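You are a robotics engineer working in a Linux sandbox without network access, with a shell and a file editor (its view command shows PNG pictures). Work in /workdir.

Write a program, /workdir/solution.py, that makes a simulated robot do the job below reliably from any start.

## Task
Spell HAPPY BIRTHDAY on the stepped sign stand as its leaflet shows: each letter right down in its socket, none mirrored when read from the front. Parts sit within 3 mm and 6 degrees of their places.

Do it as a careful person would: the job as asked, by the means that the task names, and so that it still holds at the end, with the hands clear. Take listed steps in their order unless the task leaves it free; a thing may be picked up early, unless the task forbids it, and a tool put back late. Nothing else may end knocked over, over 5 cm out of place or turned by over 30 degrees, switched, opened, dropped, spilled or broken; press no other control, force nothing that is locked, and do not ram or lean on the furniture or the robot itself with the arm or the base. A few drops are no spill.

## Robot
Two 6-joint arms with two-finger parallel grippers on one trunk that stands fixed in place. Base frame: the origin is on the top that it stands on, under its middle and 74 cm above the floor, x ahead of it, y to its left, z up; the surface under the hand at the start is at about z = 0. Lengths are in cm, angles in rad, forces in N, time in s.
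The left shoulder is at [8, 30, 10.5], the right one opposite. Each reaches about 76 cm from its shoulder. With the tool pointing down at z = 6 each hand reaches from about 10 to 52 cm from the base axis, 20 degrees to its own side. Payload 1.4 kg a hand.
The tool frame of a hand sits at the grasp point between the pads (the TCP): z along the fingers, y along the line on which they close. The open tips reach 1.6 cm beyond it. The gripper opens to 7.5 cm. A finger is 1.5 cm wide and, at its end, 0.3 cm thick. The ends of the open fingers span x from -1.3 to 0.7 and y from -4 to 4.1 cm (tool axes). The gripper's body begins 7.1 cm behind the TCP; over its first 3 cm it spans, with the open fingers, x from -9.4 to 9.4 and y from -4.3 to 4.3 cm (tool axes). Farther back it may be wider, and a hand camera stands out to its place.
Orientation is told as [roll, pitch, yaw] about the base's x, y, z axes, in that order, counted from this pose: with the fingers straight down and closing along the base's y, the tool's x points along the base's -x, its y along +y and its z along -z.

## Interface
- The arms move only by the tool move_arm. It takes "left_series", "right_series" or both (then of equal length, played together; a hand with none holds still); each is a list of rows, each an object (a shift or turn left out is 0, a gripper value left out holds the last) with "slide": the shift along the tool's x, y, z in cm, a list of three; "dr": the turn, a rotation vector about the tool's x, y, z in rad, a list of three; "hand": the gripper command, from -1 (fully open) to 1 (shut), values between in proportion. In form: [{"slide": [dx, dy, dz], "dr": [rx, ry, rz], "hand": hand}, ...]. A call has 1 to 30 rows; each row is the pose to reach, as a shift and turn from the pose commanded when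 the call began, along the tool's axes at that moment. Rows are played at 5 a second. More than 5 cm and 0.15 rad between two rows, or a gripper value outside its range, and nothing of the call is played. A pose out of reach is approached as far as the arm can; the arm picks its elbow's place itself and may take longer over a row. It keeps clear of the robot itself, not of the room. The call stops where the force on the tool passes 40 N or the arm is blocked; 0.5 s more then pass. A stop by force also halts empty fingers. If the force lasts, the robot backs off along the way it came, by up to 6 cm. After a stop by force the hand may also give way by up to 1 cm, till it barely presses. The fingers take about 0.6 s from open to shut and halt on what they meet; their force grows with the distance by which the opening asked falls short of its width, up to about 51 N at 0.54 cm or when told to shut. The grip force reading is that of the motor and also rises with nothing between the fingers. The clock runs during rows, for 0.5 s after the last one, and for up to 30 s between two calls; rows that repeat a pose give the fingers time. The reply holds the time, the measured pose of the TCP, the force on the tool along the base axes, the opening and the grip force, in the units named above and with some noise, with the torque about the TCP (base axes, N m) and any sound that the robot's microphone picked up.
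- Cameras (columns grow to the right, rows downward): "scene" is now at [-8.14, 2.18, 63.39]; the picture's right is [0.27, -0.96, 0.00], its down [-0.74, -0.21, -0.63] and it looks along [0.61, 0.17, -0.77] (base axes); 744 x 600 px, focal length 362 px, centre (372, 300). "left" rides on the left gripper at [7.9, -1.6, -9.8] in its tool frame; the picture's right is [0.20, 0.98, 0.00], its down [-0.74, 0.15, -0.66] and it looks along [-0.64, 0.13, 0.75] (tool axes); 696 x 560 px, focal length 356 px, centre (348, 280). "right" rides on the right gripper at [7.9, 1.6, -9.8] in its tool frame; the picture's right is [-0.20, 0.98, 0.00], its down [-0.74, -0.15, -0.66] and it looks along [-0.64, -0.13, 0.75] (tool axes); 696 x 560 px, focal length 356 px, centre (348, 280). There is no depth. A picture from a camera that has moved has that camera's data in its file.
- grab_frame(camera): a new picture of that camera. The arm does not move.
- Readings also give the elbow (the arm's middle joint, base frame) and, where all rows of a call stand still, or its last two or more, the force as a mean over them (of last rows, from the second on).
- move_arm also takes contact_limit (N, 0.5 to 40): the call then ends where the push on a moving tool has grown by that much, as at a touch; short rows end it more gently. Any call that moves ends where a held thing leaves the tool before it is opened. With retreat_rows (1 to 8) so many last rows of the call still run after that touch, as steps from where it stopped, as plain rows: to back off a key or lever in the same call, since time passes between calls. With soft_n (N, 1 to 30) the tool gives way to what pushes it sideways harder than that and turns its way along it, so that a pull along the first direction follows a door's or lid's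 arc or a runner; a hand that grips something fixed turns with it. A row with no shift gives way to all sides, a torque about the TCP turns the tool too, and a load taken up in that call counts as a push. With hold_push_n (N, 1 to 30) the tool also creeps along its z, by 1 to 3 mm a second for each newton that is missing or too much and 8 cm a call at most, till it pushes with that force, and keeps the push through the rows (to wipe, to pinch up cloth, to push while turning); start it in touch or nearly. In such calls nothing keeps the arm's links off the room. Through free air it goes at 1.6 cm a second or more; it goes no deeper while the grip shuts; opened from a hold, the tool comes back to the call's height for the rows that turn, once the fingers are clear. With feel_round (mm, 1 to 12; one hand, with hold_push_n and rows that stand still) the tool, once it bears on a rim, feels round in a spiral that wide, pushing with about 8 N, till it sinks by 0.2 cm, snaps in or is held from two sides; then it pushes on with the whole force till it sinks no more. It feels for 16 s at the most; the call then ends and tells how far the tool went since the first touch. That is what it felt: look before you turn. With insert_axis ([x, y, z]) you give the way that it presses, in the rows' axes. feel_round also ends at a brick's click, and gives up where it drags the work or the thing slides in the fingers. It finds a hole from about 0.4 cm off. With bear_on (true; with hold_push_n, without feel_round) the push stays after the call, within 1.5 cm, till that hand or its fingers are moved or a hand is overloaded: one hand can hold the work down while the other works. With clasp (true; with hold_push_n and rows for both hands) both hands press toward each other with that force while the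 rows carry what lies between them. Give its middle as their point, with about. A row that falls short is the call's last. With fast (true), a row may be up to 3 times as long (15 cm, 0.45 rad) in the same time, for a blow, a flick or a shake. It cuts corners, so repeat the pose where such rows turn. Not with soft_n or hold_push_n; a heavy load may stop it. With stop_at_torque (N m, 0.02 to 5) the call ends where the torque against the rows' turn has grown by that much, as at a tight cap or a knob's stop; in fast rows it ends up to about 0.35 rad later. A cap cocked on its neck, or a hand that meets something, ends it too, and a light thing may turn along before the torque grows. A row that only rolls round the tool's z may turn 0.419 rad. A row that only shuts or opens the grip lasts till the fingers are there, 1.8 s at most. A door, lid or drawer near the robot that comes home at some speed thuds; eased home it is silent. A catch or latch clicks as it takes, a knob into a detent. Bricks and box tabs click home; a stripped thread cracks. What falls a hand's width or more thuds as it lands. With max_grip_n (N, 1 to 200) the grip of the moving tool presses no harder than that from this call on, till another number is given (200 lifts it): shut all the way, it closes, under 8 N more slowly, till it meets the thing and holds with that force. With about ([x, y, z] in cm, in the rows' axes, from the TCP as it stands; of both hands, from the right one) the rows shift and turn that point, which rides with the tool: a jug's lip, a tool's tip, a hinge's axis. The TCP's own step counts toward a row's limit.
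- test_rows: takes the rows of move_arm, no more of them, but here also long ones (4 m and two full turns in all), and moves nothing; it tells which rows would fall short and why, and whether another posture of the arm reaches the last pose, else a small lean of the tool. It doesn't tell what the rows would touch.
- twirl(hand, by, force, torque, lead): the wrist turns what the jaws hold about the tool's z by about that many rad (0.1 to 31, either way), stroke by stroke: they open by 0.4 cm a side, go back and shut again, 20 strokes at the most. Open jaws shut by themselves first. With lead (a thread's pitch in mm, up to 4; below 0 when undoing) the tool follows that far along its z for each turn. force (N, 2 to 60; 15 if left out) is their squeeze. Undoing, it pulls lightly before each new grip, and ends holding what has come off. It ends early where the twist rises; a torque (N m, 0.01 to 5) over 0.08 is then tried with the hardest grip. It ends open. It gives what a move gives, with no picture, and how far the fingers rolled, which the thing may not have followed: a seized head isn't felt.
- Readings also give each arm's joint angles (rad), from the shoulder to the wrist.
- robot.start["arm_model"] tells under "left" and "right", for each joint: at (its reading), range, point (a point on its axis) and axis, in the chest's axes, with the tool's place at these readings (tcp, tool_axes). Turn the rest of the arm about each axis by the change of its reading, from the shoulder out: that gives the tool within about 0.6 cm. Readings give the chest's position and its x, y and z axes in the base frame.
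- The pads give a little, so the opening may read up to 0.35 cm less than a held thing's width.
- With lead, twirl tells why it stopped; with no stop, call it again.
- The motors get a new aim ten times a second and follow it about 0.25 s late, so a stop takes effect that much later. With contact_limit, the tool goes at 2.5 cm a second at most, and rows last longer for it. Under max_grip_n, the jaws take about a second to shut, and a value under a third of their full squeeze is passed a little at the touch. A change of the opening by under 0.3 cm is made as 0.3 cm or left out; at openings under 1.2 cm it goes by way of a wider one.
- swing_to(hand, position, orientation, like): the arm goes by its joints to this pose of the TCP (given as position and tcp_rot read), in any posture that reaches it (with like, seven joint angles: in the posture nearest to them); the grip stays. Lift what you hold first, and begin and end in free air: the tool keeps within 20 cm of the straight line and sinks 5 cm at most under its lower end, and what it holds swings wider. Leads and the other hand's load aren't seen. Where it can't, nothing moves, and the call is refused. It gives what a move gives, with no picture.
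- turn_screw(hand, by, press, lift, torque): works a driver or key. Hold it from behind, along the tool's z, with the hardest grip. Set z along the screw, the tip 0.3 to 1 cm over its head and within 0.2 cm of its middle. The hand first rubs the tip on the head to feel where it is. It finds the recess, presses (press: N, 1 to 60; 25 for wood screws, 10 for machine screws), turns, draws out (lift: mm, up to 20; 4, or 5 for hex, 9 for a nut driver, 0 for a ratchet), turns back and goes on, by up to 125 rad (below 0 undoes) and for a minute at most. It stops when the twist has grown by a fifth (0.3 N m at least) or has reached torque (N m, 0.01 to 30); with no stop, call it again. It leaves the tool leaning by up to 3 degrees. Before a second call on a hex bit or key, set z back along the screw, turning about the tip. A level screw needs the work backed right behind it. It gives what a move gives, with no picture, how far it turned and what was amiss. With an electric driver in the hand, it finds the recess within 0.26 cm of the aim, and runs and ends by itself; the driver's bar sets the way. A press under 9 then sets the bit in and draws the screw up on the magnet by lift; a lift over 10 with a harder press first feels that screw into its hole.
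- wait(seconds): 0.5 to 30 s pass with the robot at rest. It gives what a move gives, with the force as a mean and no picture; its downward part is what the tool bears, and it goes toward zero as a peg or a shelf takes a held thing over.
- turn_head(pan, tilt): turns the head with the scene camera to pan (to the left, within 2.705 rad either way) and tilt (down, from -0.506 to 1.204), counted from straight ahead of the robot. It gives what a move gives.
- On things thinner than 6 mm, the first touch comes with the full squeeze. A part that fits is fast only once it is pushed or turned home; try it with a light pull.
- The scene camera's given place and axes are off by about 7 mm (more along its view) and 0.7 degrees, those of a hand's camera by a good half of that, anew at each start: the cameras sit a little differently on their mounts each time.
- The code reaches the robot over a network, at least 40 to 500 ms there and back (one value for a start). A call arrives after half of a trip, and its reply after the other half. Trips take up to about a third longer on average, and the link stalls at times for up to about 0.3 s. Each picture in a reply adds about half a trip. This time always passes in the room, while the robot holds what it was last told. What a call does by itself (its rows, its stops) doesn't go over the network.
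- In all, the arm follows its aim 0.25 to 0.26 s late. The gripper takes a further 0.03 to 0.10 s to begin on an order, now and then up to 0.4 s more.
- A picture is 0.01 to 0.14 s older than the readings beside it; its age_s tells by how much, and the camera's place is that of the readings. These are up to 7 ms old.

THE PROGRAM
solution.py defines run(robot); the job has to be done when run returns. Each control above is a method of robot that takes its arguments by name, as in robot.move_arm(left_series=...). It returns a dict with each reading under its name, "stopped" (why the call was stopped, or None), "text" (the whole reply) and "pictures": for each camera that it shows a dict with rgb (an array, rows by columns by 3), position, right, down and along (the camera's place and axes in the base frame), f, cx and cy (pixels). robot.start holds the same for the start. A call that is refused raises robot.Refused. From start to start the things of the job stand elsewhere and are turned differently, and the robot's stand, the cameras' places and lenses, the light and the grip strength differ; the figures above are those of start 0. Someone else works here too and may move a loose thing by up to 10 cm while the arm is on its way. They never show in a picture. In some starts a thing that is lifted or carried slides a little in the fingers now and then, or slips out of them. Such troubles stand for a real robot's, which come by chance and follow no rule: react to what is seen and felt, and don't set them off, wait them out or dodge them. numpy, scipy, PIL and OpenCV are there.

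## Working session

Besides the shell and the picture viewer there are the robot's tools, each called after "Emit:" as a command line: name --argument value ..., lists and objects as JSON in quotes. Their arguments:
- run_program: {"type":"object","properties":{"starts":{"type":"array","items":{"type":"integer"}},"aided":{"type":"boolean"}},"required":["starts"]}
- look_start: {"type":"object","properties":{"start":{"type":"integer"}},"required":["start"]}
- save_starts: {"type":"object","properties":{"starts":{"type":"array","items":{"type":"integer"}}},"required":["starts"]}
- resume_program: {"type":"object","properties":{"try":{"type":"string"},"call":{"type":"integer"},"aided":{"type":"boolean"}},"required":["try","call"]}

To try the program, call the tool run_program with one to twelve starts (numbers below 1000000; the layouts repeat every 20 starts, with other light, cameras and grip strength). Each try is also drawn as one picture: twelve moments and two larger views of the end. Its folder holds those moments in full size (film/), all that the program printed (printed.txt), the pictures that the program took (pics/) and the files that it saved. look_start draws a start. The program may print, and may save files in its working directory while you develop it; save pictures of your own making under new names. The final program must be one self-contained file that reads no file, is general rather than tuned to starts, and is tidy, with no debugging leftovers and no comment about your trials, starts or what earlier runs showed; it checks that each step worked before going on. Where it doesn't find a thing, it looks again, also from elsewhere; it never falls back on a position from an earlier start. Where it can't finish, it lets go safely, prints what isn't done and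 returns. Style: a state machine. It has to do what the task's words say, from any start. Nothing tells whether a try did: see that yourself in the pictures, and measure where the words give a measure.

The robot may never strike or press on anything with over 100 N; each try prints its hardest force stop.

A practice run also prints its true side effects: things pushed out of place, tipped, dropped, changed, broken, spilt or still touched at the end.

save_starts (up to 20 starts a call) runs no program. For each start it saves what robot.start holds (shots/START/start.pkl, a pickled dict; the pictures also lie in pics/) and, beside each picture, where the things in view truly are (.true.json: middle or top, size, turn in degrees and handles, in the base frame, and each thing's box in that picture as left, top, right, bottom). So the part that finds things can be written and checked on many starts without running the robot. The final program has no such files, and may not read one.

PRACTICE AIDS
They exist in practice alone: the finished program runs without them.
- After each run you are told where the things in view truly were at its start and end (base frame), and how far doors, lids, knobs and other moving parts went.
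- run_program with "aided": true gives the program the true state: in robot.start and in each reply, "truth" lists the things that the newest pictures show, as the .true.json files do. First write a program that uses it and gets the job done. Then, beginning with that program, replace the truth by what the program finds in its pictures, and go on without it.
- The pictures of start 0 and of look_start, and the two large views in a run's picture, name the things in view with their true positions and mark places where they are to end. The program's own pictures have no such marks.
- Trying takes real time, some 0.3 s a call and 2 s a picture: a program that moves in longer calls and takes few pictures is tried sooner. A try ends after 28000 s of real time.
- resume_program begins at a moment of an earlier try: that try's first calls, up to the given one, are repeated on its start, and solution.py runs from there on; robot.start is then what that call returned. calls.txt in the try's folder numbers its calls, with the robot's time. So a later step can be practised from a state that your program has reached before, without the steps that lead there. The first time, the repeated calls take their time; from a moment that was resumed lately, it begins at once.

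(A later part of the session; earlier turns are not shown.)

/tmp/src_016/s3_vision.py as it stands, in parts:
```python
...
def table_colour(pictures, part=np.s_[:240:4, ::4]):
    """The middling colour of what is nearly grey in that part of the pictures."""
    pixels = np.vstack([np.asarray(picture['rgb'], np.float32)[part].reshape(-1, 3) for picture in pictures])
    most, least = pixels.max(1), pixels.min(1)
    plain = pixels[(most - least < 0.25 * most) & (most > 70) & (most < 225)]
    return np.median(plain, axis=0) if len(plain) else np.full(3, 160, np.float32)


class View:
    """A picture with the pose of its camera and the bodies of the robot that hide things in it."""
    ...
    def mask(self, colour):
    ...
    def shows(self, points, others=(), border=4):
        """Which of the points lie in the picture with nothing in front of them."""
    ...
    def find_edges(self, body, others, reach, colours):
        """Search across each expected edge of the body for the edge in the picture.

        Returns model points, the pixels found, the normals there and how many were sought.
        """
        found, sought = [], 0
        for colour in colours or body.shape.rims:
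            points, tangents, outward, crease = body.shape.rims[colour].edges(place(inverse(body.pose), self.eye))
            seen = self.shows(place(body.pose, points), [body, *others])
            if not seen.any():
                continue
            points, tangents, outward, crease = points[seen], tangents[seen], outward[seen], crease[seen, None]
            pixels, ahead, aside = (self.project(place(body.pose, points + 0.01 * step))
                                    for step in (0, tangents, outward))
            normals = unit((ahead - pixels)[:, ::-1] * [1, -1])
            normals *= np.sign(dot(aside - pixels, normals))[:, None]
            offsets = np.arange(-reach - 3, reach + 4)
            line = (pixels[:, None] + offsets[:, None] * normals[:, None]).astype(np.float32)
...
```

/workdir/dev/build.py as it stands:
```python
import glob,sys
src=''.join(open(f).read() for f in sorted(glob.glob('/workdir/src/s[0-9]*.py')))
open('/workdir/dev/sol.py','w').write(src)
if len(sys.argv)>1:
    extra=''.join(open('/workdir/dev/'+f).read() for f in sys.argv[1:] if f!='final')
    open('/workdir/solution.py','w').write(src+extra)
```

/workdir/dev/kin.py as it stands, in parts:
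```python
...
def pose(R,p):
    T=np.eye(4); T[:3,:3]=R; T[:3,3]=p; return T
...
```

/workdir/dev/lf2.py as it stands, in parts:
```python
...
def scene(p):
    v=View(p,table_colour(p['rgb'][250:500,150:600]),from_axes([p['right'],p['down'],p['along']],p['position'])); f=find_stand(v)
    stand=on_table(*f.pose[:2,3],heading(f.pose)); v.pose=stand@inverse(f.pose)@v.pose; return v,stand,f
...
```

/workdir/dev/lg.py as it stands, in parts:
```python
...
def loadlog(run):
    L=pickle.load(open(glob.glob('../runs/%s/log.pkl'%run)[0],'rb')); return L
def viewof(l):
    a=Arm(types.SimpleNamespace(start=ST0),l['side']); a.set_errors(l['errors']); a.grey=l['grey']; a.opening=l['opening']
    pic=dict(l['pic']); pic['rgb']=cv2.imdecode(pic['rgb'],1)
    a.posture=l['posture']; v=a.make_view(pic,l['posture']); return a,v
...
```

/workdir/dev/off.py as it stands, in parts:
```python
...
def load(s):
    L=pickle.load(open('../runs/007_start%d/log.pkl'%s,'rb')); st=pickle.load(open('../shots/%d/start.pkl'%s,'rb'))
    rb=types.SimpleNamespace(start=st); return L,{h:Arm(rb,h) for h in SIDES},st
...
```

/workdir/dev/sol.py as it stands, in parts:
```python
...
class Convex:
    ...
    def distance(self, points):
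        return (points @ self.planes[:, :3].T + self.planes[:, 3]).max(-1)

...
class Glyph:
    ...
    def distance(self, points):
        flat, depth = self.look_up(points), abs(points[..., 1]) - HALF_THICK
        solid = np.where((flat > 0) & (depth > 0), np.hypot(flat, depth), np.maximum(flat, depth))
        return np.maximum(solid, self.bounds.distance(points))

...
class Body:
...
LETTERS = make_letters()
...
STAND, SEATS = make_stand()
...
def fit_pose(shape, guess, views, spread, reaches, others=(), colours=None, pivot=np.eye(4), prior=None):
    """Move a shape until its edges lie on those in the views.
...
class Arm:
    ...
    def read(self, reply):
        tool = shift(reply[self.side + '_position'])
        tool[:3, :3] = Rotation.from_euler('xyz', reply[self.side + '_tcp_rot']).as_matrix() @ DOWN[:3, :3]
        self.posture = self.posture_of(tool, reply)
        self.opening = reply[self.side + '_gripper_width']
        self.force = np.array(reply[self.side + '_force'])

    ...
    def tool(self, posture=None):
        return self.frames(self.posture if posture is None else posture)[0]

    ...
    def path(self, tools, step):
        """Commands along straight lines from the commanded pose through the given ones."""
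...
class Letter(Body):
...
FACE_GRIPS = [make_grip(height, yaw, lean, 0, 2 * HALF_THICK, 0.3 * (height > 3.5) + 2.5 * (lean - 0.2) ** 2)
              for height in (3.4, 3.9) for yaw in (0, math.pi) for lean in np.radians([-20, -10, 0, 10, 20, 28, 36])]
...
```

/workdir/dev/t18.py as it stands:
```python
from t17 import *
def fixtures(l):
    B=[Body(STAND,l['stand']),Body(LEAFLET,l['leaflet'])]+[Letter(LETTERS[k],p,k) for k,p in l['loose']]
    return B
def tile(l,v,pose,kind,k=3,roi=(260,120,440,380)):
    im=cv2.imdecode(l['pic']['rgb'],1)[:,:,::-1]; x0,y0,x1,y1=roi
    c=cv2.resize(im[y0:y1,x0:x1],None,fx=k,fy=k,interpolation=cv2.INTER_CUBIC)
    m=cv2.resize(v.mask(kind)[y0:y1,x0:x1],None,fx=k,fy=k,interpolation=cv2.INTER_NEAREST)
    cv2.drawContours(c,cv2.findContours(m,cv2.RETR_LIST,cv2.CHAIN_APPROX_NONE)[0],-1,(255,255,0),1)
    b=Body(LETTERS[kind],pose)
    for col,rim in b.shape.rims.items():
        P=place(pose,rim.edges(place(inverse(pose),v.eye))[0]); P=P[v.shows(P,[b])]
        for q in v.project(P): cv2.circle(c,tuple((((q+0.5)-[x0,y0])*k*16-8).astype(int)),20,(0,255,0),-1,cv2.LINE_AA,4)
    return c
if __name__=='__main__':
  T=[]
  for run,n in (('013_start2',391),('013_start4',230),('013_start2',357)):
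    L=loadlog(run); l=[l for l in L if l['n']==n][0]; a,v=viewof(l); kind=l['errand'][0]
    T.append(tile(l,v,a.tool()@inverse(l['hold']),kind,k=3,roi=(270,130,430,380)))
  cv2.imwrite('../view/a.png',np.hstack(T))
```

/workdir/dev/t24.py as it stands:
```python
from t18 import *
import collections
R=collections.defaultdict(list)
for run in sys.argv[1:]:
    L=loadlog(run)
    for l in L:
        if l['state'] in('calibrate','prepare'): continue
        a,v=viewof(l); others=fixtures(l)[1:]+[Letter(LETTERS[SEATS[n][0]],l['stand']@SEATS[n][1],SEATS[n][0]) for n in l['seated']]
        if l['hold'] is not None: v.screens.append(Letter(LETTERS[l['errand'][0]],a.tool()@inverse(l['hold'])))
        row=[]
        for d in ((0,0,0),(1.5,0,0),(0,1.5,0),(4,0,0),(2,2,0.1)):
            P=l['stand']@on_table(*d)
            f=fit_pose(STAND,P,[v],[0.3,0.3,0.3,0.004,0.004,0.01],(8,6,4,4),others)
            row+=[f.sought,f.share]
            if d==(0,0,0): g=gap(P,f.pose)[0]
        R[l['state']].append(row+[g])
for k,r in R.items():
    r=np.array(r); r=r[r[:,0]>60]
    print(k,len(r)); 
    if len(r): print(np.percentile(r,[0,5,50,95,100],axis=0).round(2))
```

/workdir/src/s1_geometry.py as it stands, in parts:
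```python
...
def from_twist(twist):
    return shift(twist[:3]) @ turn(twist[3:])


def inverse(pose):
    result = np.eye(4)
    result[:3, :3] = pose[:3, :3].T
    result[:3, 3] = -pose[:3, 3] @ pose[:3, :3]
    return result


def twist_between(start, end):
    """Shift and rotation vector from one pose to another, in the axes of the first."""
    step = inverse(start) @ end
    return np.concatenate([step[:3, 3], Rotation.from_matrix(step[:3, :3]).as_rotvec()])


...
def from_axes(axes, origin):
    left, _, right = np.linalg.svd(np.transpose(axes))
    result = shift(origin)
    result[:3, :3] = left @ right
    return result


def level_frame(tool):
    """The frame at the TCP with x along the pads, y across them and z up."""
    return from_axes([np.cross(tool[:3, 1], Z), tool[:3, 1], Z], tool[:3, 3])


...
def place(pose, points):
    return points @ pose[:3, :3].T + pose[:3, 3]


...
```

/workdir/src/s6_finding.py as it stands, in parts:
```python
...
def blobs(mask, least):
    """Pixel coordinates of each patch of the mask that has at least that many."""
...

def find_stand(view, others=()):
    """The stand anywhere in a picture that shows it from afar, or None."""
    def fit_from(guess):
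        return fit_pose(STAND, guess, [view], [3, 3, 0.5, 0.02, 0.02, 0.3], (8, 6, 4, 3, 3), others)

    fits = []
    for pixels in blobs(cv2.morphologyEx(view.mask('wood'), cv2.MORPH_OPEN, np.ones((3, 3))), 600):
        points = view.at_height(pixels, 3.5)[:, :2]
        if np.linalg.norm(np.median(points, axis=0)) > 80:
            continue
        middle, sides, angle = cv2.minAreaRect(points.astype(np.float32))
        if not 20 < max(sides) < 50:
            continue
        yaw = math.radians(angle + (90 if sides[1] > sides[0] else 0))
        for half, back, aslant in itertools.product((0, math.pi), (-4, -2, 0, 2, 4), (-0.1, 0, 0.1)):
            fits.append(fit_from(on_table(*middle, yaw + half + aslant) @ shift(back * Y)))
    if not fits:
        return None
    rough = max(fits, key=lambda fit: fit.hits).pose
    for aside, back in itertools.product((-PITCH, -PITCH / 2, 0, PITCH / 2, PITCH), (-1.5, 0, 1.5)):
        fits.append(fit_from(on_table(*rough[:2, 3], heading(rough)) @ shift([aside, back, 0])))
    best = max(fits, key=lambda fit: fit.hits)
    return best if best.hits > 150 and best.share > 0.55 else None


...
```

```bash
cd /workdir/dev; cat > t27.py <<'E'
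from t18 import *
import os
def others_of(l):
    return fixtures(l)[1:]+[Letter(LETTERS[SEATS[n][0]],l['stand']@SEATS[n][1],SEATS[n][0]) for n in l['seated']]
def episodes(run):
    L=loadlog(run); out=[]; cur=[]
    for i,l in enumerate(L):
        if l['hold'] is not None: cur.append(l)
        else:
            if cur and l['state']=='let_go' and cur[-1]['state']=='insert': out.append(cur)
            cur=[]
    return out
def true_hold(l):
    a,v=viewof(l); kind,side,h0,target,seat,pose=l['errand']
    v.screens.append(Letter(LETTERS[kind],a.tool()@inverse(l['hold'])))
    f=fit_pose(STAND,l['stand'],[v],[0.3,0.3,0.3,0.004,0.004,0.01],(8,6,4,4),others_of(l),pivot=SEATS[seat][1])
    return inverse(f.pose@target)@a.tool(),f
def err(tool,h,ht):
    lv=level_frame(tool)[:3,:3]; A,B=tool@inverse(ht),tool@inverse(h)
    t=twist_between(A,B); return np.r_[(B-A)[:3,3]@lv,(A[:3,:3]@t[3:])@lv]
if __name__=='__main__':
  E=[]
  for run in sorted(os.path.basename(p) for p in glob.glob('../runs/017_*')):
    for ep in episodes(run):
        l=ep[-1]; a,v=viewof(l); ht,f=true_hold(l); tool=a.tool()
        g=[i for i,x in enumerate(FACE_GRIPS) if np.allclose(x.hold,l['errand'][2])][0]
        print(run[9:],l['errand'][0],l['side'][0],'seat',l['errand'][4],'g',g,'pushes',len(ep)-3,'share %.2f/%d'%(f.share,f.sought),'fk',err(tool,ep[0]['hold'],ht)[[0,2]].round(2),'pick',err(tool,ep[1]['hold'],ht).round(2),'last',err(tool,l['hold'],ht)[[0,1,2,4]].round(2))
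        E.append((run,ep,ht))
  pickle.dump(E,open('/tmp/episodes.pkl','wb'))
E
python t27.py
```

```text
100 H l seat 0 g 10 pushes 1 share 0.77/360 fk [ 0.13 -0.08] pick [ 0.07 -0.01 -0.05  0.01 -0.    0.01] last [ 0.03 -0.04 -0.03 -0.  ]
100 A l seat 1 g 3 pushes 1 share 0.77/337 fk [ 0.17 -0.01] pick [-0.01 -0.01  0.05  0.02 -0.01  0.01] last [-0.05 -0.03  0.08 -0.  ]
100 P l seat 2 g 4 pushes 5 share 0.74/273 fk [-0.07  0.02] pick [-0.08 -0.    0.04  0.03  0.01  0.  ] last [-0.08 -0.06  0.28 -0.01]
100 P r seat 3 g 13 pushes 3 share 0.80/336 fk [ 0.05 -0.01] pick [-0.04 -0.04  0.08 -0.02  0.01 -0.  ] last [-0.16 -0.01  0.18 -0.01]
100 Y l seat 4 g 4 pushes 1 share 0.72/195 fk [ 0.06 -0.05] pick [ 0.01  0.04  0.04  0.02 -0.01  0.  ] last [ 0.01 -0.    0.05 -0.01]
100 B l seat 5 g 4 pushes 1 share 0.60/82 fk [0.03 0.31] pick [-0.    0.04  0.3   0.01  0.03 -0.  ] last [-0.07  0.03  0.04  0.01]
100 I l seat 6 g 24 pushes 3 share 0.79/136 fk [ 0.2  -0.08] pick [ 0.2   0.03 -0.02 -0.   -0.02 -0.01] last [-0.05 -0.    0.07  0.01]
102 H l seat 0 g 10 pushes 1 share 0.81/264 fk [0.1 0.1] pick [ 0.02 -0.01  0.08 -0.01 -0.    0.  ] last [-0.04 -0.02  0.1   0.  ]
102 A l seat 1 g 3 pushes 1 share 0.80/334 fk [0.19 0.13] pick [-0.02  0.01  0.1   0.02 -0.    0.  ] last [-0.03 -0.02  0.1  -0.  ]
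102 P l seat 2 g 10 pushes 1 share 0.84/274 fk [ 0.25 -0.03] pick [ 0.01  0.04  0.03 -0.01 -0.01 -0.  ] last [-0.04  0.03  0.07 -0.  ]
102 P l seat 3 g 4 pushes 3 share 0.79/225 fk [ 0.02 -0.04] pick [ 0.02  0.06  0.    0.01 -0.   -0.01] last [-0.03  0.03 -0.01 -0.  ]
102 Y l seat 4 g 4 pushes 3 share 0.80/176 fk [0.13 0.22] pick [-0.13  0.06  0.16  0.02 -0.   -0.  ] last [-0.14  0.02  0.19 -0.  ]
102 B l seat 5 g 4 pushes 1 share 0.54/82 fk [0.08 0.06] pick [-0.07  0.04  0.08  0.01  0.    0.01] last [-0.1   0.01  0.06  0.  ]
102 I l seat 6 g 24 pushes 4 share 0.73/128 fk [0.31 0.08] pick [-0.   -0.04  0.11 -0.01 -0.01  0.  ] last [-0.   -0.03  0.08 -0.  ]
102 R l seat 7 g 17 pushes 2 share 0.68/111 fk [0.23 0.04] pick [-0.01  0.04  0.03  0.02  0.01  0.  ] last [-0.03  0.02  0.03  0.  ]
102 T l seat 8 g 24 pushes 4 share 0.75/149 fk [0.02 0.11] pick [ 0.02  0.01  0.08 -0.01  0.    0.  ] last [-0.03 -0.    0.11  0.  ]
103 H l seat 0 g 12 pushes 1 share 0.76/366 fk [0.1 0.1] pick [ 0.07 -0.01  0.07  0.02 -0.01  0.  ] last [ 0.02 -0.02  0.   -0.01]
103 A l seat 1 g 10 pushes 4 share 0.75/347 fk [ 0.21 -0.01] pick [-0.01 -0.04  0.05  0.01 -0.    0.  ] last [-0.05 -0.05  0.09 -0.  ]
103 P l seat 2 g 4 pushes 1 share 0.73/279 fk [ 0.02 -0.01] pick [ 0.05  0.    0.03  0.02 -0.01  0.  ] last [ 0.03 -0.02  0.03 -0.01]
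103 P r seat 3 g 13 pushes 3 share 0.75/332 fk [ 0.01 -0.01] pick [-0.04 -0.05  0.08 -0.01  0.01  0.  ] last [-0.16 -0.02  0.18 -0.01]
103 Y l seat 4 g 12 pushes 3 share 0.78/193 fk [-0.13  0.18] pick [-0.15  0.03  0.22  0.04  0.05 -0.01] last [ 0.02  0.03  0.21 -0.02]
103 B l seat 5 g 6 pushes 3 share 0.70/71 fk [0.08 0.1 ] pick [-0.18  0.    0.13  0.01 -0.   -0.01] last [-0.16  0.01  0.06 -0.01]
103 I l seat 6 g 24 pushes 1 share 0.50/103 fk [ 0.17 -0.13] pick [ 0.14  0.05 -0.1   0.02 -0.02  0.  ] last [ 0.07  0.    0.18 -0.01]
106 H l seat 0 g 12 pushes 1 share 0.78/362 fk [0.22 0.09] pick [-0.13 -0.01  0.12  0.01  0.02 -0.01] last [ 0.16  0.02 -0.13 -0.  ]
106 A l seat 1 g 4 pushes 3 share 0.77/341 fk [-0.12  0.11] pick [-0.06  0.    0.11  0.02 -0.    0.  ] last [-0.06  0.    0.12 -0.  ]
106 P l seat 2 g 5 pushes 1 share 0.79/263 fk [0.09 0.09] pick [ 0.08 -0.    0.1   0.01 -0.    0.  ] last [ 0.04  0.03  0.03 -0.  ]
106 P l seat 3 g 5 pushes 1 share 0.75/221 fk [0.16 0.08] pick [-0.1  -0.    0.1   0.01 -0.01 -0.01] last [-0.11  0.01  0.07 -0.01]
107 H l seat 0 g 11 pushes 1 share 0.74/356 fk [0.02 0.01] pick [ 0.02  0.01  0.04  0.01 -0.01 -0.02] last [ 0.2   0.1  -0.18 -0.01]
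107 A l seat 1 g 4 pushes 1 share 0.76/313 fk [0.17 0.07] pick [0.04 0.05 0.02 0.02 0.01 0.01] last [0.03 0.02 0.02 0.01]
107 P l seat 2 g 4 pushes 1 share 0.73/259 fk [ 0.05 -0.03] pick [ 0.07  0.04 -0.01  0.01 -0.   -0.  ] last [ 0.04  0.02 -0.01  0.  ]
107 P l seat 3 g 4 pushes 1 share 0.77/219 fk [ 0.05 -0.05] pick [ 0.05  0.03 -0.03  0.01 -0.    0.  ] last [ 0.02  0.   -0.03 -0.  ]
107 Y l seat 4 g 4 pushes 1 share 0.82/168 fk [0.14 0.05] pick [ 0.03  0.06  0.04  0.02 -0.01  0.  ] last [-0.    0.04  0.06 -0.01]
107 B l seat 5 g 4 pushes 1 share 0.64/76 fk [0.11 0.06] pick [-0.    0.05  0.06  0.01 -0.    0.  ] last [-0.03  0.04  0.06  0.  ]
107 I l seat 6 g 17 pushes 6 share 0.73/117 fk [ 0.18 -0.01] pick [ 0.04 -0.    0.01 -0.01 -0.01  0.  ] last [-0.03 -0.02  0.08 -0.  ]
107 R l seat 7 g 24 pushes 1 share 0.74/132 fk [0.05 0.06] pick [ 0.01 -0.02  0.09  0.    0.    0.  ] last [-0.02 -0.05  0.12  0.  ]
108 H l seat 0 g 10 pushes 3 share 0.82/265 fk [-0.02  0.1 ] pick [-0.05 -0.04  0.09 -0.01 -0.    0.  ] last [-0.08 -0.04  0.11  0.  ]
108 A l seat 1 g 3 pushes 1 share 0.84/341 fk [ 0.21 -0.06] pick [-0.01 -0.    0.06  0.01 -0.02  0.01] last [-0.06 -0.02  0.1  -0.01]
108 P l seat 2 g 4 pushes 1 share 0.84/268 fk [0.05 0.01] pick [-0.02  0.02  0.06  0.02 -0.   -0.  ] last [-0.03  0.01  0.08 -0.  ]
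109 H l seat 0 g 11 pushes 4 share 0.80/254 fk [0.07 0.5 ] pick [-0.15 -0.03  0.48 -0.02  0.03  0.  ] last [-0.09 -0.03  0.12  0.  ]
112 H l seat 0 g 10 pushes 3 share 0.78/247 fk [-0.    0.12] pick [-0.04 -0.04  0.13 -0.01 -0.    0.01] last [-0.03 -0.04  0.11 -0.  ]
112 A l seat 1 g 3 pushes 1 share 0.79/314 fk [0.08 0.12] pick [-0.04  0.01  0.09  0.01 -0.    0.  ] last [-0.05 -0.01  0.1  -0.  ]
112 P l seat 2 g 4 pushes 1 share 0.71/251 fk [0.05 0.06] pick [ 0.01  0.01  0.05  0.02 -0.   -0.01] last [-0.   -0.    0.07 -0.  ]
112 P l seat 3 g 4 pushes 1 share 0.76/218 fk [-0.07  0.05] pick [-0.07  0.    0.08  0.01 -0.    0.  ] last [-0.1  0.   0.1 -0. ]
112 Y l seat 4 g 11 pushes 1 share 0.72/174 fk [0.21 0.33] pick [ 0.01  0.01  0.4   0.02  0.02 -0.  ] last [-0.13 -0.03  0.19 -0.  ]
112 B l seat 5 g 4 pushes 1 share 0.55/82 fk [-0.01  0.  ] pick [-0.02  0.02  0.02  0.01  0.    0.01] last [-0.08  0.01  0.03  0.  ]
112 I l seat 6 g 17 pushes 1 share 0.69/119 fk [ 0.1  -0.08] pick [ 0.02 -0.03  0.   -0.   -0.    0.  ] last [-0.04 -0.04  0.06  0.  ]
114 H l seat 0 g 10 pushes 1 share 0.75/326 fk [-0.15  0.13] pick [-0.09  0.    0.13  0.02 -0.    0.  ] last [-0.1  -0.01  0.13 -0.  ]
114 A l seat 1 g 3 pushes 1 share 0.75/313 fk [0.22 0.02] pick [-0.01  0.01  0.07  0.02 -0.    0.  ] last [-0.04 -0.01  0.09 -0.  ]
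114 P l seat 2 g 4 pushes 1 share 0.78/258 fk [-0.13  0.  ] pick [-0.11  0.04  0.04  0.02  0.    0.01] last [-0.07  0.02  0.1   0.  ]
114 P l seat 3 g 4 pushes 1 share 0.79/217 fk [-0.19 -0.03] pick [-0.02  0.04  0.03  0.02 -0.01 -0.  ] last [-0.04  0.02  0.03 -0.01]
114 Y l seat 4 g 4 pushes 1 share 0.79/165 fk [0.23 0.26] pick [-0.04 -0.02  0.26  0.   -0.01 -0.  ] last [-0.12 -0.    0.18 -0.01]
114 B l seat 5 g 4 pushes 1 share 0.61/116 fk [-0.1   0.08] pick [-0.11 -0.01  0.1   0.   -0.    0.01] last [-0.12 -0.    0.09 -0.  ]
114 I l seat 6 g 17 pushes 5 share 0.73/123 fk [-0.09  0.42] pick [-0.04 -0.    0.49 -0.    0.01 -0.  ] last [-0.   -0.02  0.09  0.  ]
```

```bash
cd /workdir; ls runs/017_start102 runs/017_start102/pics | head -30; ls runs/017_start102/pics | grep scene | tail -4; cat runs/017_start102/pics/$(ls runs/017_start102/pics | grep "scene.json" | tail -1); grep -h "  head [0-9]" runs/017_start10[0236789]/notes.txt runs/017_start11[24]/notes.txt | awk '{print $3,$4,$5}' | tail -100 | tr '\n' ';'; grep -h "  stand" runs/017*/notes.txt | awk '{if ($4<0.62) print $3,$4,$5}' | tr '\n' ';'
```

```text
runs/017_start102:
calls.txt
film
film.png
log.pkl
notes.txt
pics
printed.txt
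solution.py

runs/017_start102/pics:
000_left.json
000_left.png
000_right.json
000_right.png
000_scene.json
000_scene.png
009_scene.json
009_scene.png
010_scene.json
010_scene.png
011_scene.json
011_scene.png
013_left.json
013_left.png
015_scene.json
015_scene.png
018_left.json
018_left.png
019_scene.json
473_scene.json
473_scene.png
475_scene.json
475_scene.png
{"position": [-8.02, 2.58, 63.71], "right": [0.3076, -0.9515, 0.0], "down": [-0.7115, -0.23, -0.6639], "along": [0.6318, 0.2042, -0.7478], "f": 379.6, "cx": 372.0, "cy": 300.0, "age_s": 0.034}609 0.89 0.095;611 0.905 0.094;554 0.912 0.093;628 0.896 0.094;628 0.901 0.093;628 0.9 0.093;627 0.898 0.004;5 0.6 0.006;606 0.856 0.003;0 0.0 0.0;579 0.812 0.004;585 0.821 0.005;628 0.895 0.136;362 0.829 0.12;598 0.895 0.132;616 0.885 0.135;356 0.893 0.122;201 0.662 0.102;13 0.462 0.018;325 0.511 0.083;628 0.89 0.135;563 0.888 0.137;628 0.889 0.137;628 0.885 0.136;507 0.882 0.134;628 0.895 0.136;529 0.9 0.136;628 0.903 0.136;628 0.895 0.135;628 0.896 0.006;0 0.0 0.0;597 0.868 0.008;481 0.861 0.002;628 0.908 0.145;621 0.9 0.143;341 0.848 0.132;8 0.375 0.019;64 0.188 0.053;473 0.888 0.161;324 0.836 0.137;377 0.907 0.162;628 0.906 0.145;628 0.9 0.144;609 0.916 0.141;602 0.914 0.141;522 0.931 0.141;408 0.863 0.121;539 0.913 0.146;628 0.908 0.146;628 0.908 0.145;628 0.906 0.004;0 0.0 0.0;606 0.865 0.007;565 0.853 0.012;576 0.818 0.007;585 0.827 0.008;553 0.787 0.009;563 0.794 0.006;324 0.707 0.006;2 0.0 0.0;508 0.744 0.009;443 0.727 0.007;428 0.664 0.01;115 0.757 0.02;507 0.651 0.007;506 0.644 0.008;435 0.637 0.008;314 0.659 0.009;630 0.922 0.13;556 0.908 0.129;628 0.919 0.131;630 0.917 0.13;357 0.936 0.128;92 0.804 0.092;377 0.796 0.112;177 0.508 0.097;630 0.917 0.127;630 0.916 0.13;630 0.917 0.13;630 0.914 0.13;630 0.921 0.13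;453 0.909 0.119;630 0.917 0.131;630 0.924 0.131;630 0.921 0.13;630 0.919 0.006;0 0.0 0.0;607 0.876 0.003;608 0.872 0.008;588 0.828 0.004;594 0.832 0.008;570 0.779 0.003;37 0.757 0.006;123 0.846 0.009;545 0.728 0.005;553 0.749 0.006;489 0.656 0.012;5 0.2 0.001;518 0.641 0.007;518 0.643 0.008;0 0.0 0.0;0 0.0 0.0;7 0.143 0.002;89 0.607 0.117;82 0.598 0.183;142 0.549 0.202;249 0.59 0.136;161 0.491 0.05;0 0.0 0.0;0 0.0 0.0;0 0.0 0.0;2 0.0 0.0;81 0.543 0.111;129 0.55 0.12;164 0.543 0.044;273 0.608 0.168;189 0.471 0.142;0 0.0 0.0;0 0.0 0.0;359 0.568 0.179;103 0.485 0.086;103 0.505 0.059;286 0.584 0.114;315 0.59 0.175;175 0.491 0.068;497 0.614 0.141;0 0.0 0.0;0 0.0 0.0;0 0.0 0.0;335 0.606 0.089;4 0.0 0.0;120 0.517 0.18;303 0.614 0.203;148 0.48 0.138;11 0.182 0.018;0 0.0 0.0;80 0.575 0.14;0 0.0 0.0;122 0.525 0.119;146 0.493 0.065;0 0.0 0.0;0 0.0 0.0;2 0.0 0.0;1 0.0 0.0;227 0.537 0.196;128 0.484 0.24;
```

```bash
cd /workdir; python - <<'E'
def sub(f,a,b):
    s=open(f).read(); assert s.count(a)==1,(f,a,s.count(a))
    open(f,'w').write(s.replace(a,b))
sub('src/s3_vision.py','''            seen = self.shows(place(body.pose, points), [body, *others])
''','''            marks = place(body.pose, points)
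            seen = self.shows(marks, [body, *others])
            for other in others:
                near = seen & (np.linalg.norm(marks - other.middle, axis=1) < other.shape.radius + 0.2)
                if near.any():
                    seen[near] = other.distance(marks[near]) > 0.12
''')
f='src/s6_finding.py'
sub(f,'''def find_stand(view, others=()):
    """The stand anywhere in a picture that shows it from afar, or None."""
    def fit_from(guess):
        return fit_pose(STAND, guess, [view], [3, 3, 0.5, 0.02, 0.02, 0.3], (8, 6, 4, 3, 3), others)

    fits = []
    for pixels in blobs(cv2.morphologyEx(view.mask('wood'), cv2.MORPH_OPEN, np.ones((3, 3))), 600):
''','''def find_stand(view, seats=()):
    """The stand, with letters in the seats of those numbers, anywhere in a picture from afar; or None."""
    def fit_from(guess, reaches=(8, 6, 4, 3, 3), others=()):
        return fit_pose(STAND, guess, [view], [3, 3, 0.5, 0.02, 0.02, 0.3], reaches, others)

    fits = []
    for pixels in blobs(cv2.morphologyEx(view.mask('wood'), cv2.MORPH_OPEN, np.ones((3, 3))), 600):
''')
sub(f,'''    best = max(fits, key=lambda fit: fit.hits)
    return best if best.hits > 150''','''    best = max((fit_from(fit.pose, (3, 3), [Body(LETTERS[SEATS[number][0]], fit.pose @ SEATS[number][1]) for number in seats])
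                for fit in sorted(fits, key=lambda fit: fit.hits)[-8:]), key=lambda fit: fit.hits)
    return best if best.hits > 100''')
E
cd dev; python build.py; cat > t28.py <<'E'
from t27 import *
import json,time
def headview(f,grey=None):
    p=json.load(open(f)); p['rgb']=cv2.imread(f[:-4]+'png')[:,:,::-1]
    p0=dict(rgb=cv2.imread(os.path.dirname(f)+'/000_scene.png')[:,:,::-1])
    return View(p,table_colour([p0],np.s_[250:500:4,150:600:4]),from_axes([p['right'],p['down'],p['along']],p['position']))
if __name__=='__main__':
  T=[]
  for run in ('017_start100','017_start102','017_start103','017_start107','017_start112','017_start114'):
    L=loadlog(run); F=sorted(glob.glob('../runs/%s/pics/*scene.json'%run))
    v0=headview(F[1]); f0=find_stand(v0)
    v=headview(F[-1]); t=time.time(); f=find_stand(v,L[-1]['seated'])
    print(run,f0.hits,f0.sought,f and (f.hits,f.sought,twist_between(f0.pose,f.pose)),time.time()-t)
    im=cv2.imread(F[-1][:-4]+'png'); m=cv2.morphologyEx(v.mask('wood'), cv2.MORPH_OPEN, np.ones((3, 3)))
    c=cv2.resize(im[200:420,240:540],None,fx=2,fy=2); cv2.drawContours(c,cv2.findContours(cv2.resize(m[200:420,240:540],None,fx=2,fy=2),cv2.RETR_LIST,cv2.CHAIN_APPROX_NONE)[0],-1,(255,255,0),1); T.append(c)
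  cv2.imwrite('../view/a.png',np.vstack([np.hstack(T[:3]),np.hstack(T[3:])]))
E
python t28.py
```

```text
017_start100 581 634 (306, 360, array([-0.021,  0.01 ,  0.037,  0.009,  0.005,  0.003])) 0.6149132251739502
017_start102 557 628 (214, 381, array([-0.05 ,  0.076, -0.106,  0.002,  0.005,  0.005])) 0.6640064716339111
017_start103 585 634 (308, 406, array([-0.003,  0.039, -0.022,  0.006,  0.003,  0.003])) 0.6801753044128418
017_start107 579 630 (278, 326, array([-0.007,  0.075, -0.055,  0.005,  0.003,  0.002])) 0.39376258850097656
017_start112 569 628 (295, 396, array([-0.086,  0.116, -0.126,  0.006,  0.008,  0.006])) 0.39569091796875
017_start114 578 630 (298, 379, array([-0.023,  0.028, -0.025,  0.004,  0.003,  0.003])) 0.6006288528442383
```

View /workdir/view/a.png

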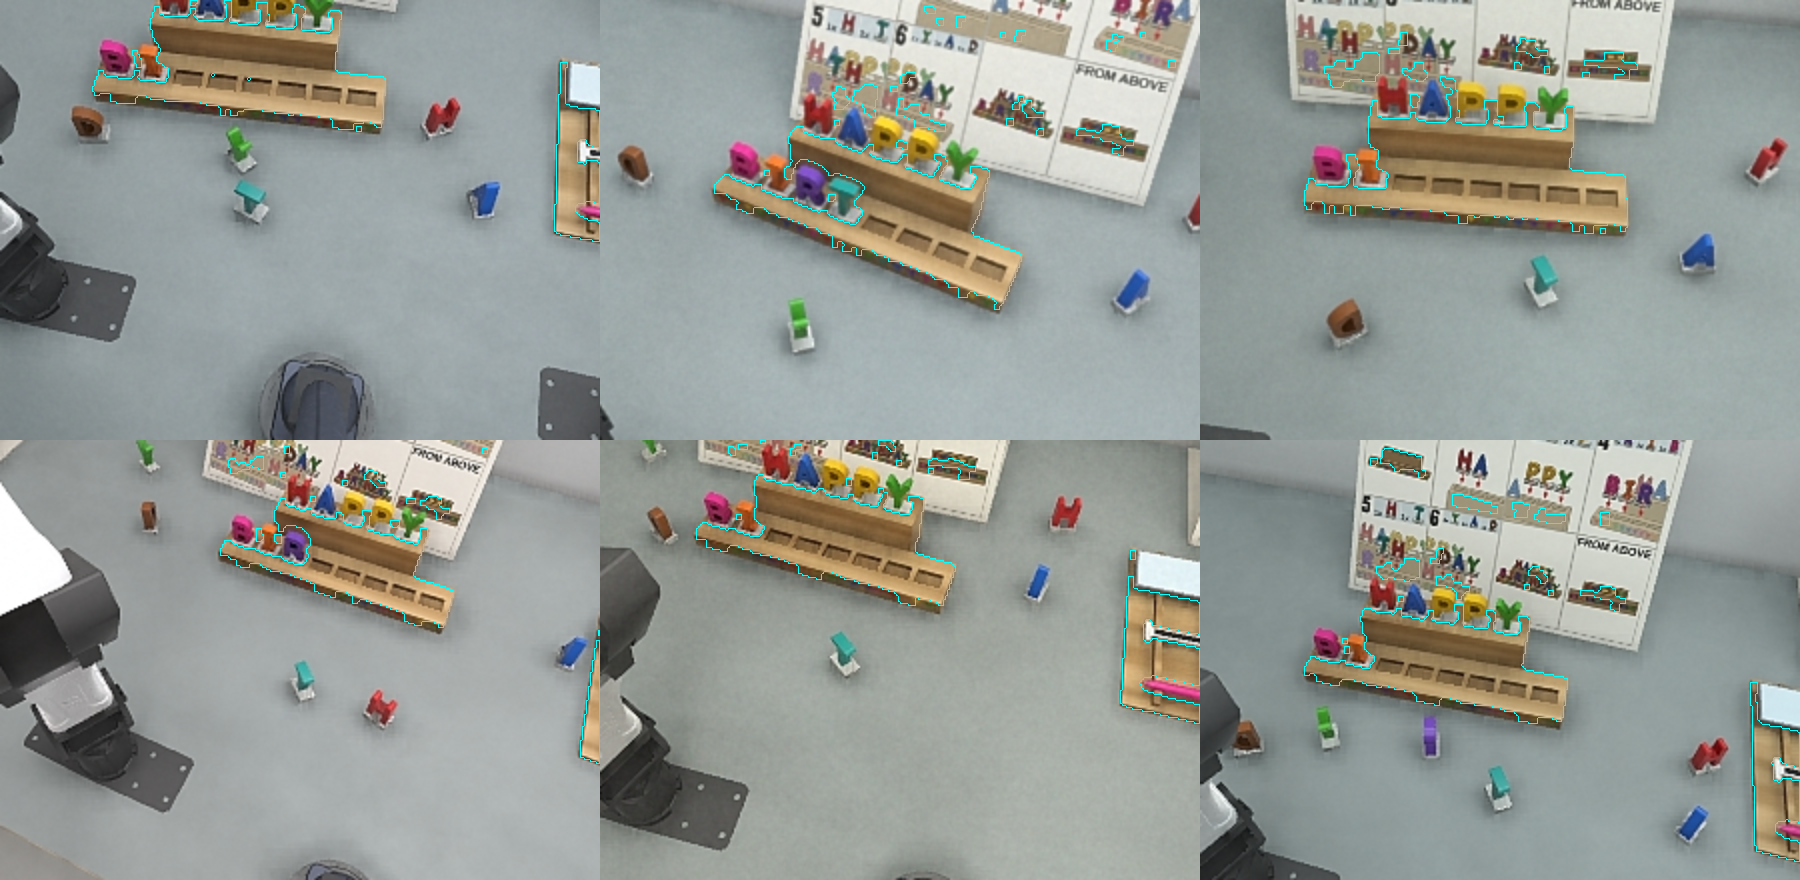

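```bash
cd /workdir/dev; python t24.py 017_start100 017_start102 017_start103 017_start107 017_start112 017_start114 2>&1 | cut -c1-100; cat > t29.py <<'E'
from t27 import *
E=pickle.load(open('/tmp/episodes.pkl','rb'))
def fit_at(view,shape,tool,hold,others,twist,spread,reaches):
    pose,level=tool@inverse(hold),level_frame(tool)
    guess = level @ from_twist(twist) @ inverse(level) @ pose
    return fit_pose(shape, guess, [view], spread, reaches, others, pivot=inverse(pose) @ level, prior=pose)
for run,ep,ht in E:
    l=ep[0]; a,v=viewof(l); shape=LETTERS[l['errand'][0]]; others=[Body(STAND,l['stand'])]+others_of(l)
    hold=ep[1]['hold']; tool=a.tool()
    f=fit_at(v,shape,tool,hold,others,np.zeros(6),[0.25,0.15,0.25,0.03,0.03,0.03],(4,3,3)); look=inverse(f.pose)@tool
    out='%s %s ref %d/%d %s |'%(run[9:],l['errand'][0],f.hits,f.sought,err(tool,look,hold)[[0,2]].round(2))
    for l in ep[1:-1][:4]:
        a,v=viewof(l); tool=a.tool()
        kept=fit_at(v,shape,tool,look,others,np.zeros(6),[0.02,0.02,0.02,0.003,0.003,0.003],(3,3))
        alt=max((fit_at(v,shape,tool,look,others,[0,0,-d,0,ln,0],[0.06,0.05,0.5,0.01,0.05,0.01],(6,4,3,3)) for d in (0,0.35,0.7,1.1) for ln in (-0.1,0,0.1)),key=lambda f:f.hits)
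        out+=' %d>%d/%d %s'%(kept.hits,alt.hits,alt.sought,err(tool,inverse(alt.pose)@tool,look)[[0,2,4]].round(2))
    print(out.replace('  ',' '),'| true',(-err(tool,hold,ht))[[0,2]].round(2))
E
python t29.py
```

```text
pick 44
[[ 63.     0.59  68.     0.34  33.     0.1   36.     0.39  26.     0.     0.05]
 [ 89.3    0.6   71.6    0.37  76.45   0.11  75.45   0.51  63.5    0.01   0.05]
 [209.5    0.75 210.5    0.46 238.     0.24 216.     0.6  236.     0.08   0.14]
 [485.2    0.93 485.9    0.56 483.85   0.47 490.     0.76 500.     0.16   0.24]
 [516.     0.96 533.     0.63 523.     0.61 548.     0.86 529.     0.28   0.34]]
carry 53
[[ 84.     0.69  90.     0.36 118.     0.04  75.     0.4  101.     0.01   0.04]
 [ 95.     0.76  95.2    0.41 123.2    0.07  83.2    0.52 107.8    0.02   0.05]
 [228.     0.87 237.     0.51 225.     0.14 235.     0.71 235.     0.05   0.13]
 [393.     0.97 400.4    0.63 364.     0.26 404.8    0.93 358.6    0.12   0.27]
 [470.     1.   475.     0.66 469.     0.53 472.     0.96 445.     0.28   0.39]]
insert 127
[[ 64.     0.56  55.     0.32  72.     0.03  36.     0.32  44.     0.     0.05]
 [ 77.3    0.65  62.3    0.4   98.6    0.07  43.     0.46  79.3    0.01   0.06]
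 [190.     0.78 195.     0.48 200.     0.11 216.     0.68 220.     0.04   0.17]
 [344.4    0.9  334.4    0.64 342.1    0.17 344.7    0.88 337.2    0.14   0.26]
 [366.     0.95 369.     0.7  361.     0.2  374.     0.91 353.     0.23   0.32]]
let_go 49
[[ 70.     0.64  65.     0.36 113.     0.04  52.     0.45  84.     0.01   0.03]
 [ 74.8    0.72  67.2    0.39 122.2    0.07  56.2    0.49  86.8    0.02   0.06]
 [248.     0.83 244.     0.47 306.     0.13 282.     0.66 313.     0.05   0.14]
 [413.8    0.93 424.     0.63 437.4    0.26 440.2    0.88 427.8    0.11   0.23]
 [436.     0.98 460.     0.66 452.     0.61 482.     0.95 478.     0.2    0.27]]
set_down 3
[[101.     0.72 117.     0.32  96.     0.39 145.     0.41 109.     0.04   0.08]
 [110.7    0.73 122.4    0.33 104.9    0.39 148.7    0.44 116.5    0.05   0.08]
 [198.     0.8  171.     0.37 185.     0.44 182.     0.7  184.     0.18   0.14]
 [280.8    0.87 274.5    0.53 286.7    0.68 281.     0.83 278.5    0.32   0.17]
 [290.     0.88 286.     0.55 298.     0.71 292.     0.84 289.     0.33   0.18]]
100 H ref 62/103 [-0.09 0.1 ] | 56>63/104 [ 0.03 -0.16 -0.01] 67>72/103 [-0.05 0.01 0.01] | true [-0.07  0.05]
100 A ref 89/96 [-0.03 0.05] | 57>61/96 [-0.04 0.01 0.01] 25>25/52 [-0.02 0.01 0. ] | true [ 0.01 -0.05]
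100 P ref 55/113 [-0.08 0.07] | 40>51/110 [ 0.03 0.06 -0.01] 32>33/71 [ 0.02 -0.07 -0.01] 41>54/96 [ 0.03 0.21 -0.01] 42>43/83 [ 0.  0.09 -0. ] | true [ 0.08 -0.04]
100 P ref 81/113 [-0.06 0.07] | 73>73/113 [-0.02 0.02 -0. ] 78>77/113 [-0.02 0.01 -0. ] 72>76/116 [-0.02 0.01 0. ] 73>75/113 [-0.01 0.01 -0. ] | true [ 0.04 -0.08]
100 Y ref 85/100 [-0.03 0.04] | 31>32/99 [ 0.  0.01 -0. ] 27>27/65 [-0.03 -0.19 0.01] | true [-0.01 -0.04]
100 B ref 56/110 [-0.05 0.04] | 32>70/116 [ 0.01 -0.34 -0.01] 46>75/116 [ 0.01 -0.37 -0.01] | true [ 0.  -0.3]
100 I ref 41/93 [0.09 0. ] | 51>61/101 [-0.21 -0.12 0.05] 51>66/98 [-0.28 -0.06 0.06] 49>66/99 [-0.29 -0.05 0.06] 50>69/98 [-0.29 -0.04 0.07] | true [-0.2   0.02]
102 H ref 79/105 [-0.01 0.03] | 82>82/106 [-0.05 0.01 0.01] 80>86/106 [-0.06 -0.  0.01] | true [-0.02 -0.08]
102 A ref 92/105 [-0.  0.03] | 58>61/106 [-0.02 0.  0. ] 33>33/64 [-0.01 0.01 0. ] | true [ 0.02 -0.1 ]
102 P ref 70/94 [-0.05 0.09] | 74>73/94 [-0.03 0.02 0. ] 74>71/95 [-0.03 0.  0.01] | true [-0.01 -0.03]
102 P ref 59/113 [-0.11 0.1 ] | 43>45/112 [-0.01 0.01 0. ] 35>36/68 [-0.03 -0.  0.01] 29>31/66 [ 0.01 -0.68 -0. ] 36>36/77 [ 0.01 -0.09 -0.01] | true [-0.02 -0.  ]
102 Y ref 90/112 [ 0.04 -0.03] | 37>39/112 [ 0.02 -0.  -0.01] 38>40/76 [-0.01 -0.02 -0. ] 45>48/89 [ 0.01 0.01 -0.01] 32>38/80 [ 0.02 0.01 -0.01] | true [ 0.13 -0.16]
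102 B ref 51/111 [-0.06 0.06] | 77>80/113 [ 0.03 -0.04 -0.01] 80>80/112 [-0.01 -0.04 -0. ] | true [ 0.07 -0.08]
102 I ref 58/113 [-0.01 0.01] | 71>74/113 [-0.02 -0.  0. ] 67>68/112 [-0.03 -0.01 0.01] 72>74/112 [-0.01 -0.03 0. ] 74>75/112 [ 0.  -0.04 0. ] | true [ 0.   -0.11]
102 R ref 82/111 [ 0.07 -0.08] | 68>72/112 [-0.07 0.06 0.01] 39>39/81 [-0.01 -0.03 0. ] 40>44/81 [-0.04 0.01 0.01] | true [ 0.01 -0.03]
102 T ref 64/93 [ 0.03 -0.03] | 70>69/94 [-0.04 0.02 0.01] 75>73/94 [-0.04 0.01 0.01] 72>70/94 [-0.03 0.01 0.01] 73>73/94 [-0.04 0.02 0.01] | true [-0.02 -0.08]
103 H ref 47/115 [-0.14 0.02] | 61>61/116 [-0.02 0.02 0. ] 63>70/116 [ 0.06 -0.02 -0.02] | true [-0.07 -0.07]
103 A ref 63/97 [-0.04 0.04] | 52>56/97 [ 0.03 -0.  -0.01] 30>32/63 [-0.03 -0.  0.01] 50>52/97 [ 0.17 -0.09 -0.05] 51>56/97 [ 0.04 -0.01 -0.02] | true [ 0.01 -0.04]
103 P ref 71/111 [-0.02 0.03] | 53>56/113 [-0.01 -0.02 -0. ] 33>37/76 [ 0.01 0.  -0. ] | true [-0.05 -0.03]
103 P ref 85/112 [-0.02 0.05] | 54>56/113 [ 0.  0.  -0.01] 71>73/113 [-0.03 0.01 0. ] 74>81/116 [-0.02 0.  0. ] 70>79/113 [-0.01 -0.  -0.01] | true [ 0.04 -0.08]
103 Y ref 79/116 [-0.04 0.05] | 51>52/117 [ 0.04 -0.  -0.01] 28>27/75 [ 0.04 0.  -0.01] 46>48/97 [ 0.02 -0.01 -0.01] 43>40/87 [ 0.04 -0.  -0.01] | true [ 0.14 -0.23]
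103 B ref 59/129 [-0.11 0.05] | 54>66/130 [ 0.01 -0.07 -0. ] 68>80/129 [ 0.06 -0.06 -0.01] 66>83/129 [ 0.06 -0.06 -0.01] 59>81/129 [ 0.07 -0.06 -0.02] | true [ 0.18 -0.13]
103 I ref 70/97 [-0.12 0.16] | 51>51/97 [-0.01 -0.  0. ] 33>37/71 [ 0.  0.19 -0. ] | true [-0.14  0.1 ]
106 H ref 54/117 [-0.  0.04] | 33>42/117 [ 0.04 -0.07 -0.01] 37>62/120 [ 0.09 -0.13 -0.02] | true [ 0.12 -0.12]
106 A ref 78/101 [ 0.03 -0.01] | 46>47/102 [-0.  -0.01 -0. ] 20>23/57 [-0.01 -0.17 0. ] 20>21/57 [-0.01 -0.17 0. ] 22>24/60 [-0.03 -0.17 0.01] | true [ 0.06 -0.11]
106 P ref 46/108 [-0.08 0.05] | 36>49/122 [ 0.02 -0.13 -0.01] 29>33/78 [ 0.02 -0.  -0.01] | true [-0.08 -0.1 ]
106 P ref 76/114 [-0.02 0.04] | 38>41/114 [ 0.03 -0.03 -0.01] 27>32/87 [-0.02 -0.43 0.01] | true [ 0.09 -0.1 ]
107 H ref 56/110 [-0.06 0.06] | 57>57/111 [-0.03 0.  0.01] 70>71/111 [-0.03 0.  0.01] | true [-0.02 -0.04]
107 A ref 81/104 [-0.03 0.03] | 50>52/103 [ 0.  -0.01 -0. ] 19>24/57 [-0.01 -0.18 0. ] | true [-0.04 -0.02]
107 P ref 66/113 [-0.07 0.06] | 59>60/113 [-0.04 0.01 0.01] 39>40/83 [-0.01 0.  0. ] | true [-0.07  0.01]
107 P ref 70/110 [-0.02 0.02] | 60>65/111 [-0.05 0.01 0.01] 32>35/71 [ 0.  -0.13 -0. ] | true [-0.05  0.03]
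107 Y ref 92/112 [-0.04 0.04] | 53>51/112 [-0.  -0.01 -0. ] 50>47/77 [-0.02 -0.  0. ] | true [-0.03 -0.04]
107 B ref 57/112 [0. 0.] | 74>77/113 [-0.02 -0.01 0. ] 81>83/113 [-0.04 0.  0.01] | true [ 0.   -0.06]
107 I ref 75/107 [-0.06 0.07] | 76>78/107 [-0.03 0.02 0. ] 77>77/107 [ 0.  -0.02 -0. ] 75>76/106 [-0.  -0.01 0. ] 76>76/107 [-0.01 -0.  0. ] | true [-0.04 -0.01]
107 R ref 57/104 [-0.02 0.01] | 73>76/104 [-0.03 0.02 0.01] 70>75/107 [-0.01 -0.01 -0. ] | true [-0.01 -0.09]
108 H ref 86/105 [0.  0.01] | 86>86/104 [-0.03 0.  0.01] 91>91/104 [-0.03 -0.  0.01] 90>90/104 [-0.03 0.  0.01] 90>91/104 [-0.03 0.  0.01] | true [ 0.05 -0.09]
108 A ref 82/97 [-0.05 0.05] | 65>67/97 [-0.02 0.  0. ] 32>32/56 [-0.02 -0.  0.01] | true [ 0.01 -0.06]
108 P ref 78/113 [-0.09 0.08] | 59>59/113 [-0.02 0.01 0.01] 39>40/80 [ 0.01 0.02 -0. ] | true [ 0.02 -0.06]
109 H ref 77/113 [ 0.01 -0. ] | 79>78/113 [-0.03 0.01 0. ] 84>83/113 [-0.04 0.01 0.01] 83>83/112 [-0.05 0.  0.01] 85>85/112 [-0.05 0.01 0.01] | true [ 0.16 -0.48]
112 H ref 65/104 [-0.  0.03] | 90>89/104 [ 0.01 -0.03 -0. ] 90>90/104 [ 0.01 -0.03 0. ] 90>88/104 [ 0.01 -0.03 0. ] 90>88/104 [ 0.01 -0.03 -0. ] | true [ 0.04 -0.13]
112 A ref 80/100 [-0.02 0.03] | 65>68/100 [-0. -0. -0.] 24>26/63 [ 0.  -0.14 -0. ] | true [ 0.04 -0.09]
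112 P ref 85/115 [-0.08 0.08] | 67>70/114 [-0.02 0.01 0. ] 36>36/79 [ 0.01 0.01 -0. ] | true [-0.01 -0.05]
112 P ref 62/110 [-0.11 0.12] | 67>70/110 [-0.01 0.01 0. ] 33>35/69 [ 0.01 -0.01 -0. ] | true [ 0.07 -0.08]
112 Y ref 94/113 [-0.05 0.05] | 19>62/117 [ 0.02 -0.34 -0.01] 23>45/89 [ 0.05 -0.32 -0.02] | true [-0.01 -0.4 ]
112 B ref 72/110 [-0.12 0.12] | 79>79/110 [-0.01 -0.01 0. ] 79>80/110 [-0.01 -0.02 0. ] | true [ 0.02 -0.02]
112 I ref 71/98 [-0.06 0.08] | 69>71/101 [-0.02 0.01 0.01] 60>61/98 [-0.04 0.01 0.01] | true [-0.02 -0.  ]
114 H ref 52/97 [ 0.03 -0.02] | 60>65/99 [-0.02 -0.  0. ] 72>74/101 [-0.05 0.01 0.01] | true [ 0.09 -0.13]
114 A ref 86/98 [-0.01 0.02] | 61>60/98 [-0.02 0.  0. ] 26>26/54 [-0.02 0.  0. ] | true [ 0.01 -0.07]
114 P ref 52/108 [0.04 0.09] | 61>64/108 [-0.04 -0.  0.01] 30>33/69 [-0.01 0.07 0. ] | true [ 0.11 -0.04]
114 P ref 86/116 [-0.11 0.12] | 59>59/115 [-0.02 0.02 0.01] 42>43/69 [ 0.  -0.02 -0. ] | true [ 0.02 -0.03]
114 Y ref 97/114 [0. 0.] | 38>48/118 [-0.02 -0.16 0. ] 36>41/83 [-0.12 -0.35 0.04] | true [ 0.04 -0.27]
114 B ref 77/113 [-0.04 0.05] | 58>63/113 [ 0.02 -0.03 -0.01] 72>73/113 [ 0.  -0.03 0. ] | true [ 0.11 -0.11]
114 I ref 52/93 [-0.07 0.1 ] | 66>67/95 [ 0.01 -0.04 -0. ] 62>68/95 [ 0.02 -0.05 -0. ] 64>69/95 [ 0.03 -0.06 -0. ] 64>69/95 [ 0.04 -0.06 -0. ] | true [ 0.05 -0.48]
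```

```bash
cd /workdir/dev; cat > t30.py <<'E'
from t27 import *
E=pickle.load(open('/tmp/episodes.pkl','rb'))
T=[]
for r,k in (('102','Y'),('114','Y'),('100','I'),('106','H'),('103','B'),('106','A')):
    run,ep,ht=[e for e in E if e[0].endswith(r) and e[1][0]['errand'][0]==k][0]
    for l in ep[:3]:
        a,v=viewof(l); T.append(tile(l,v,a.tool()@inverse(ep[1]['hold']),k,k=2,roi=(270,130,440,370)))
cv2.imwrite('../view/a.png',np.vstack([np.hstack(T[i:i+6]) for i in (0,6,12)]))
E
python t30.py
```

```text
(no output)
```

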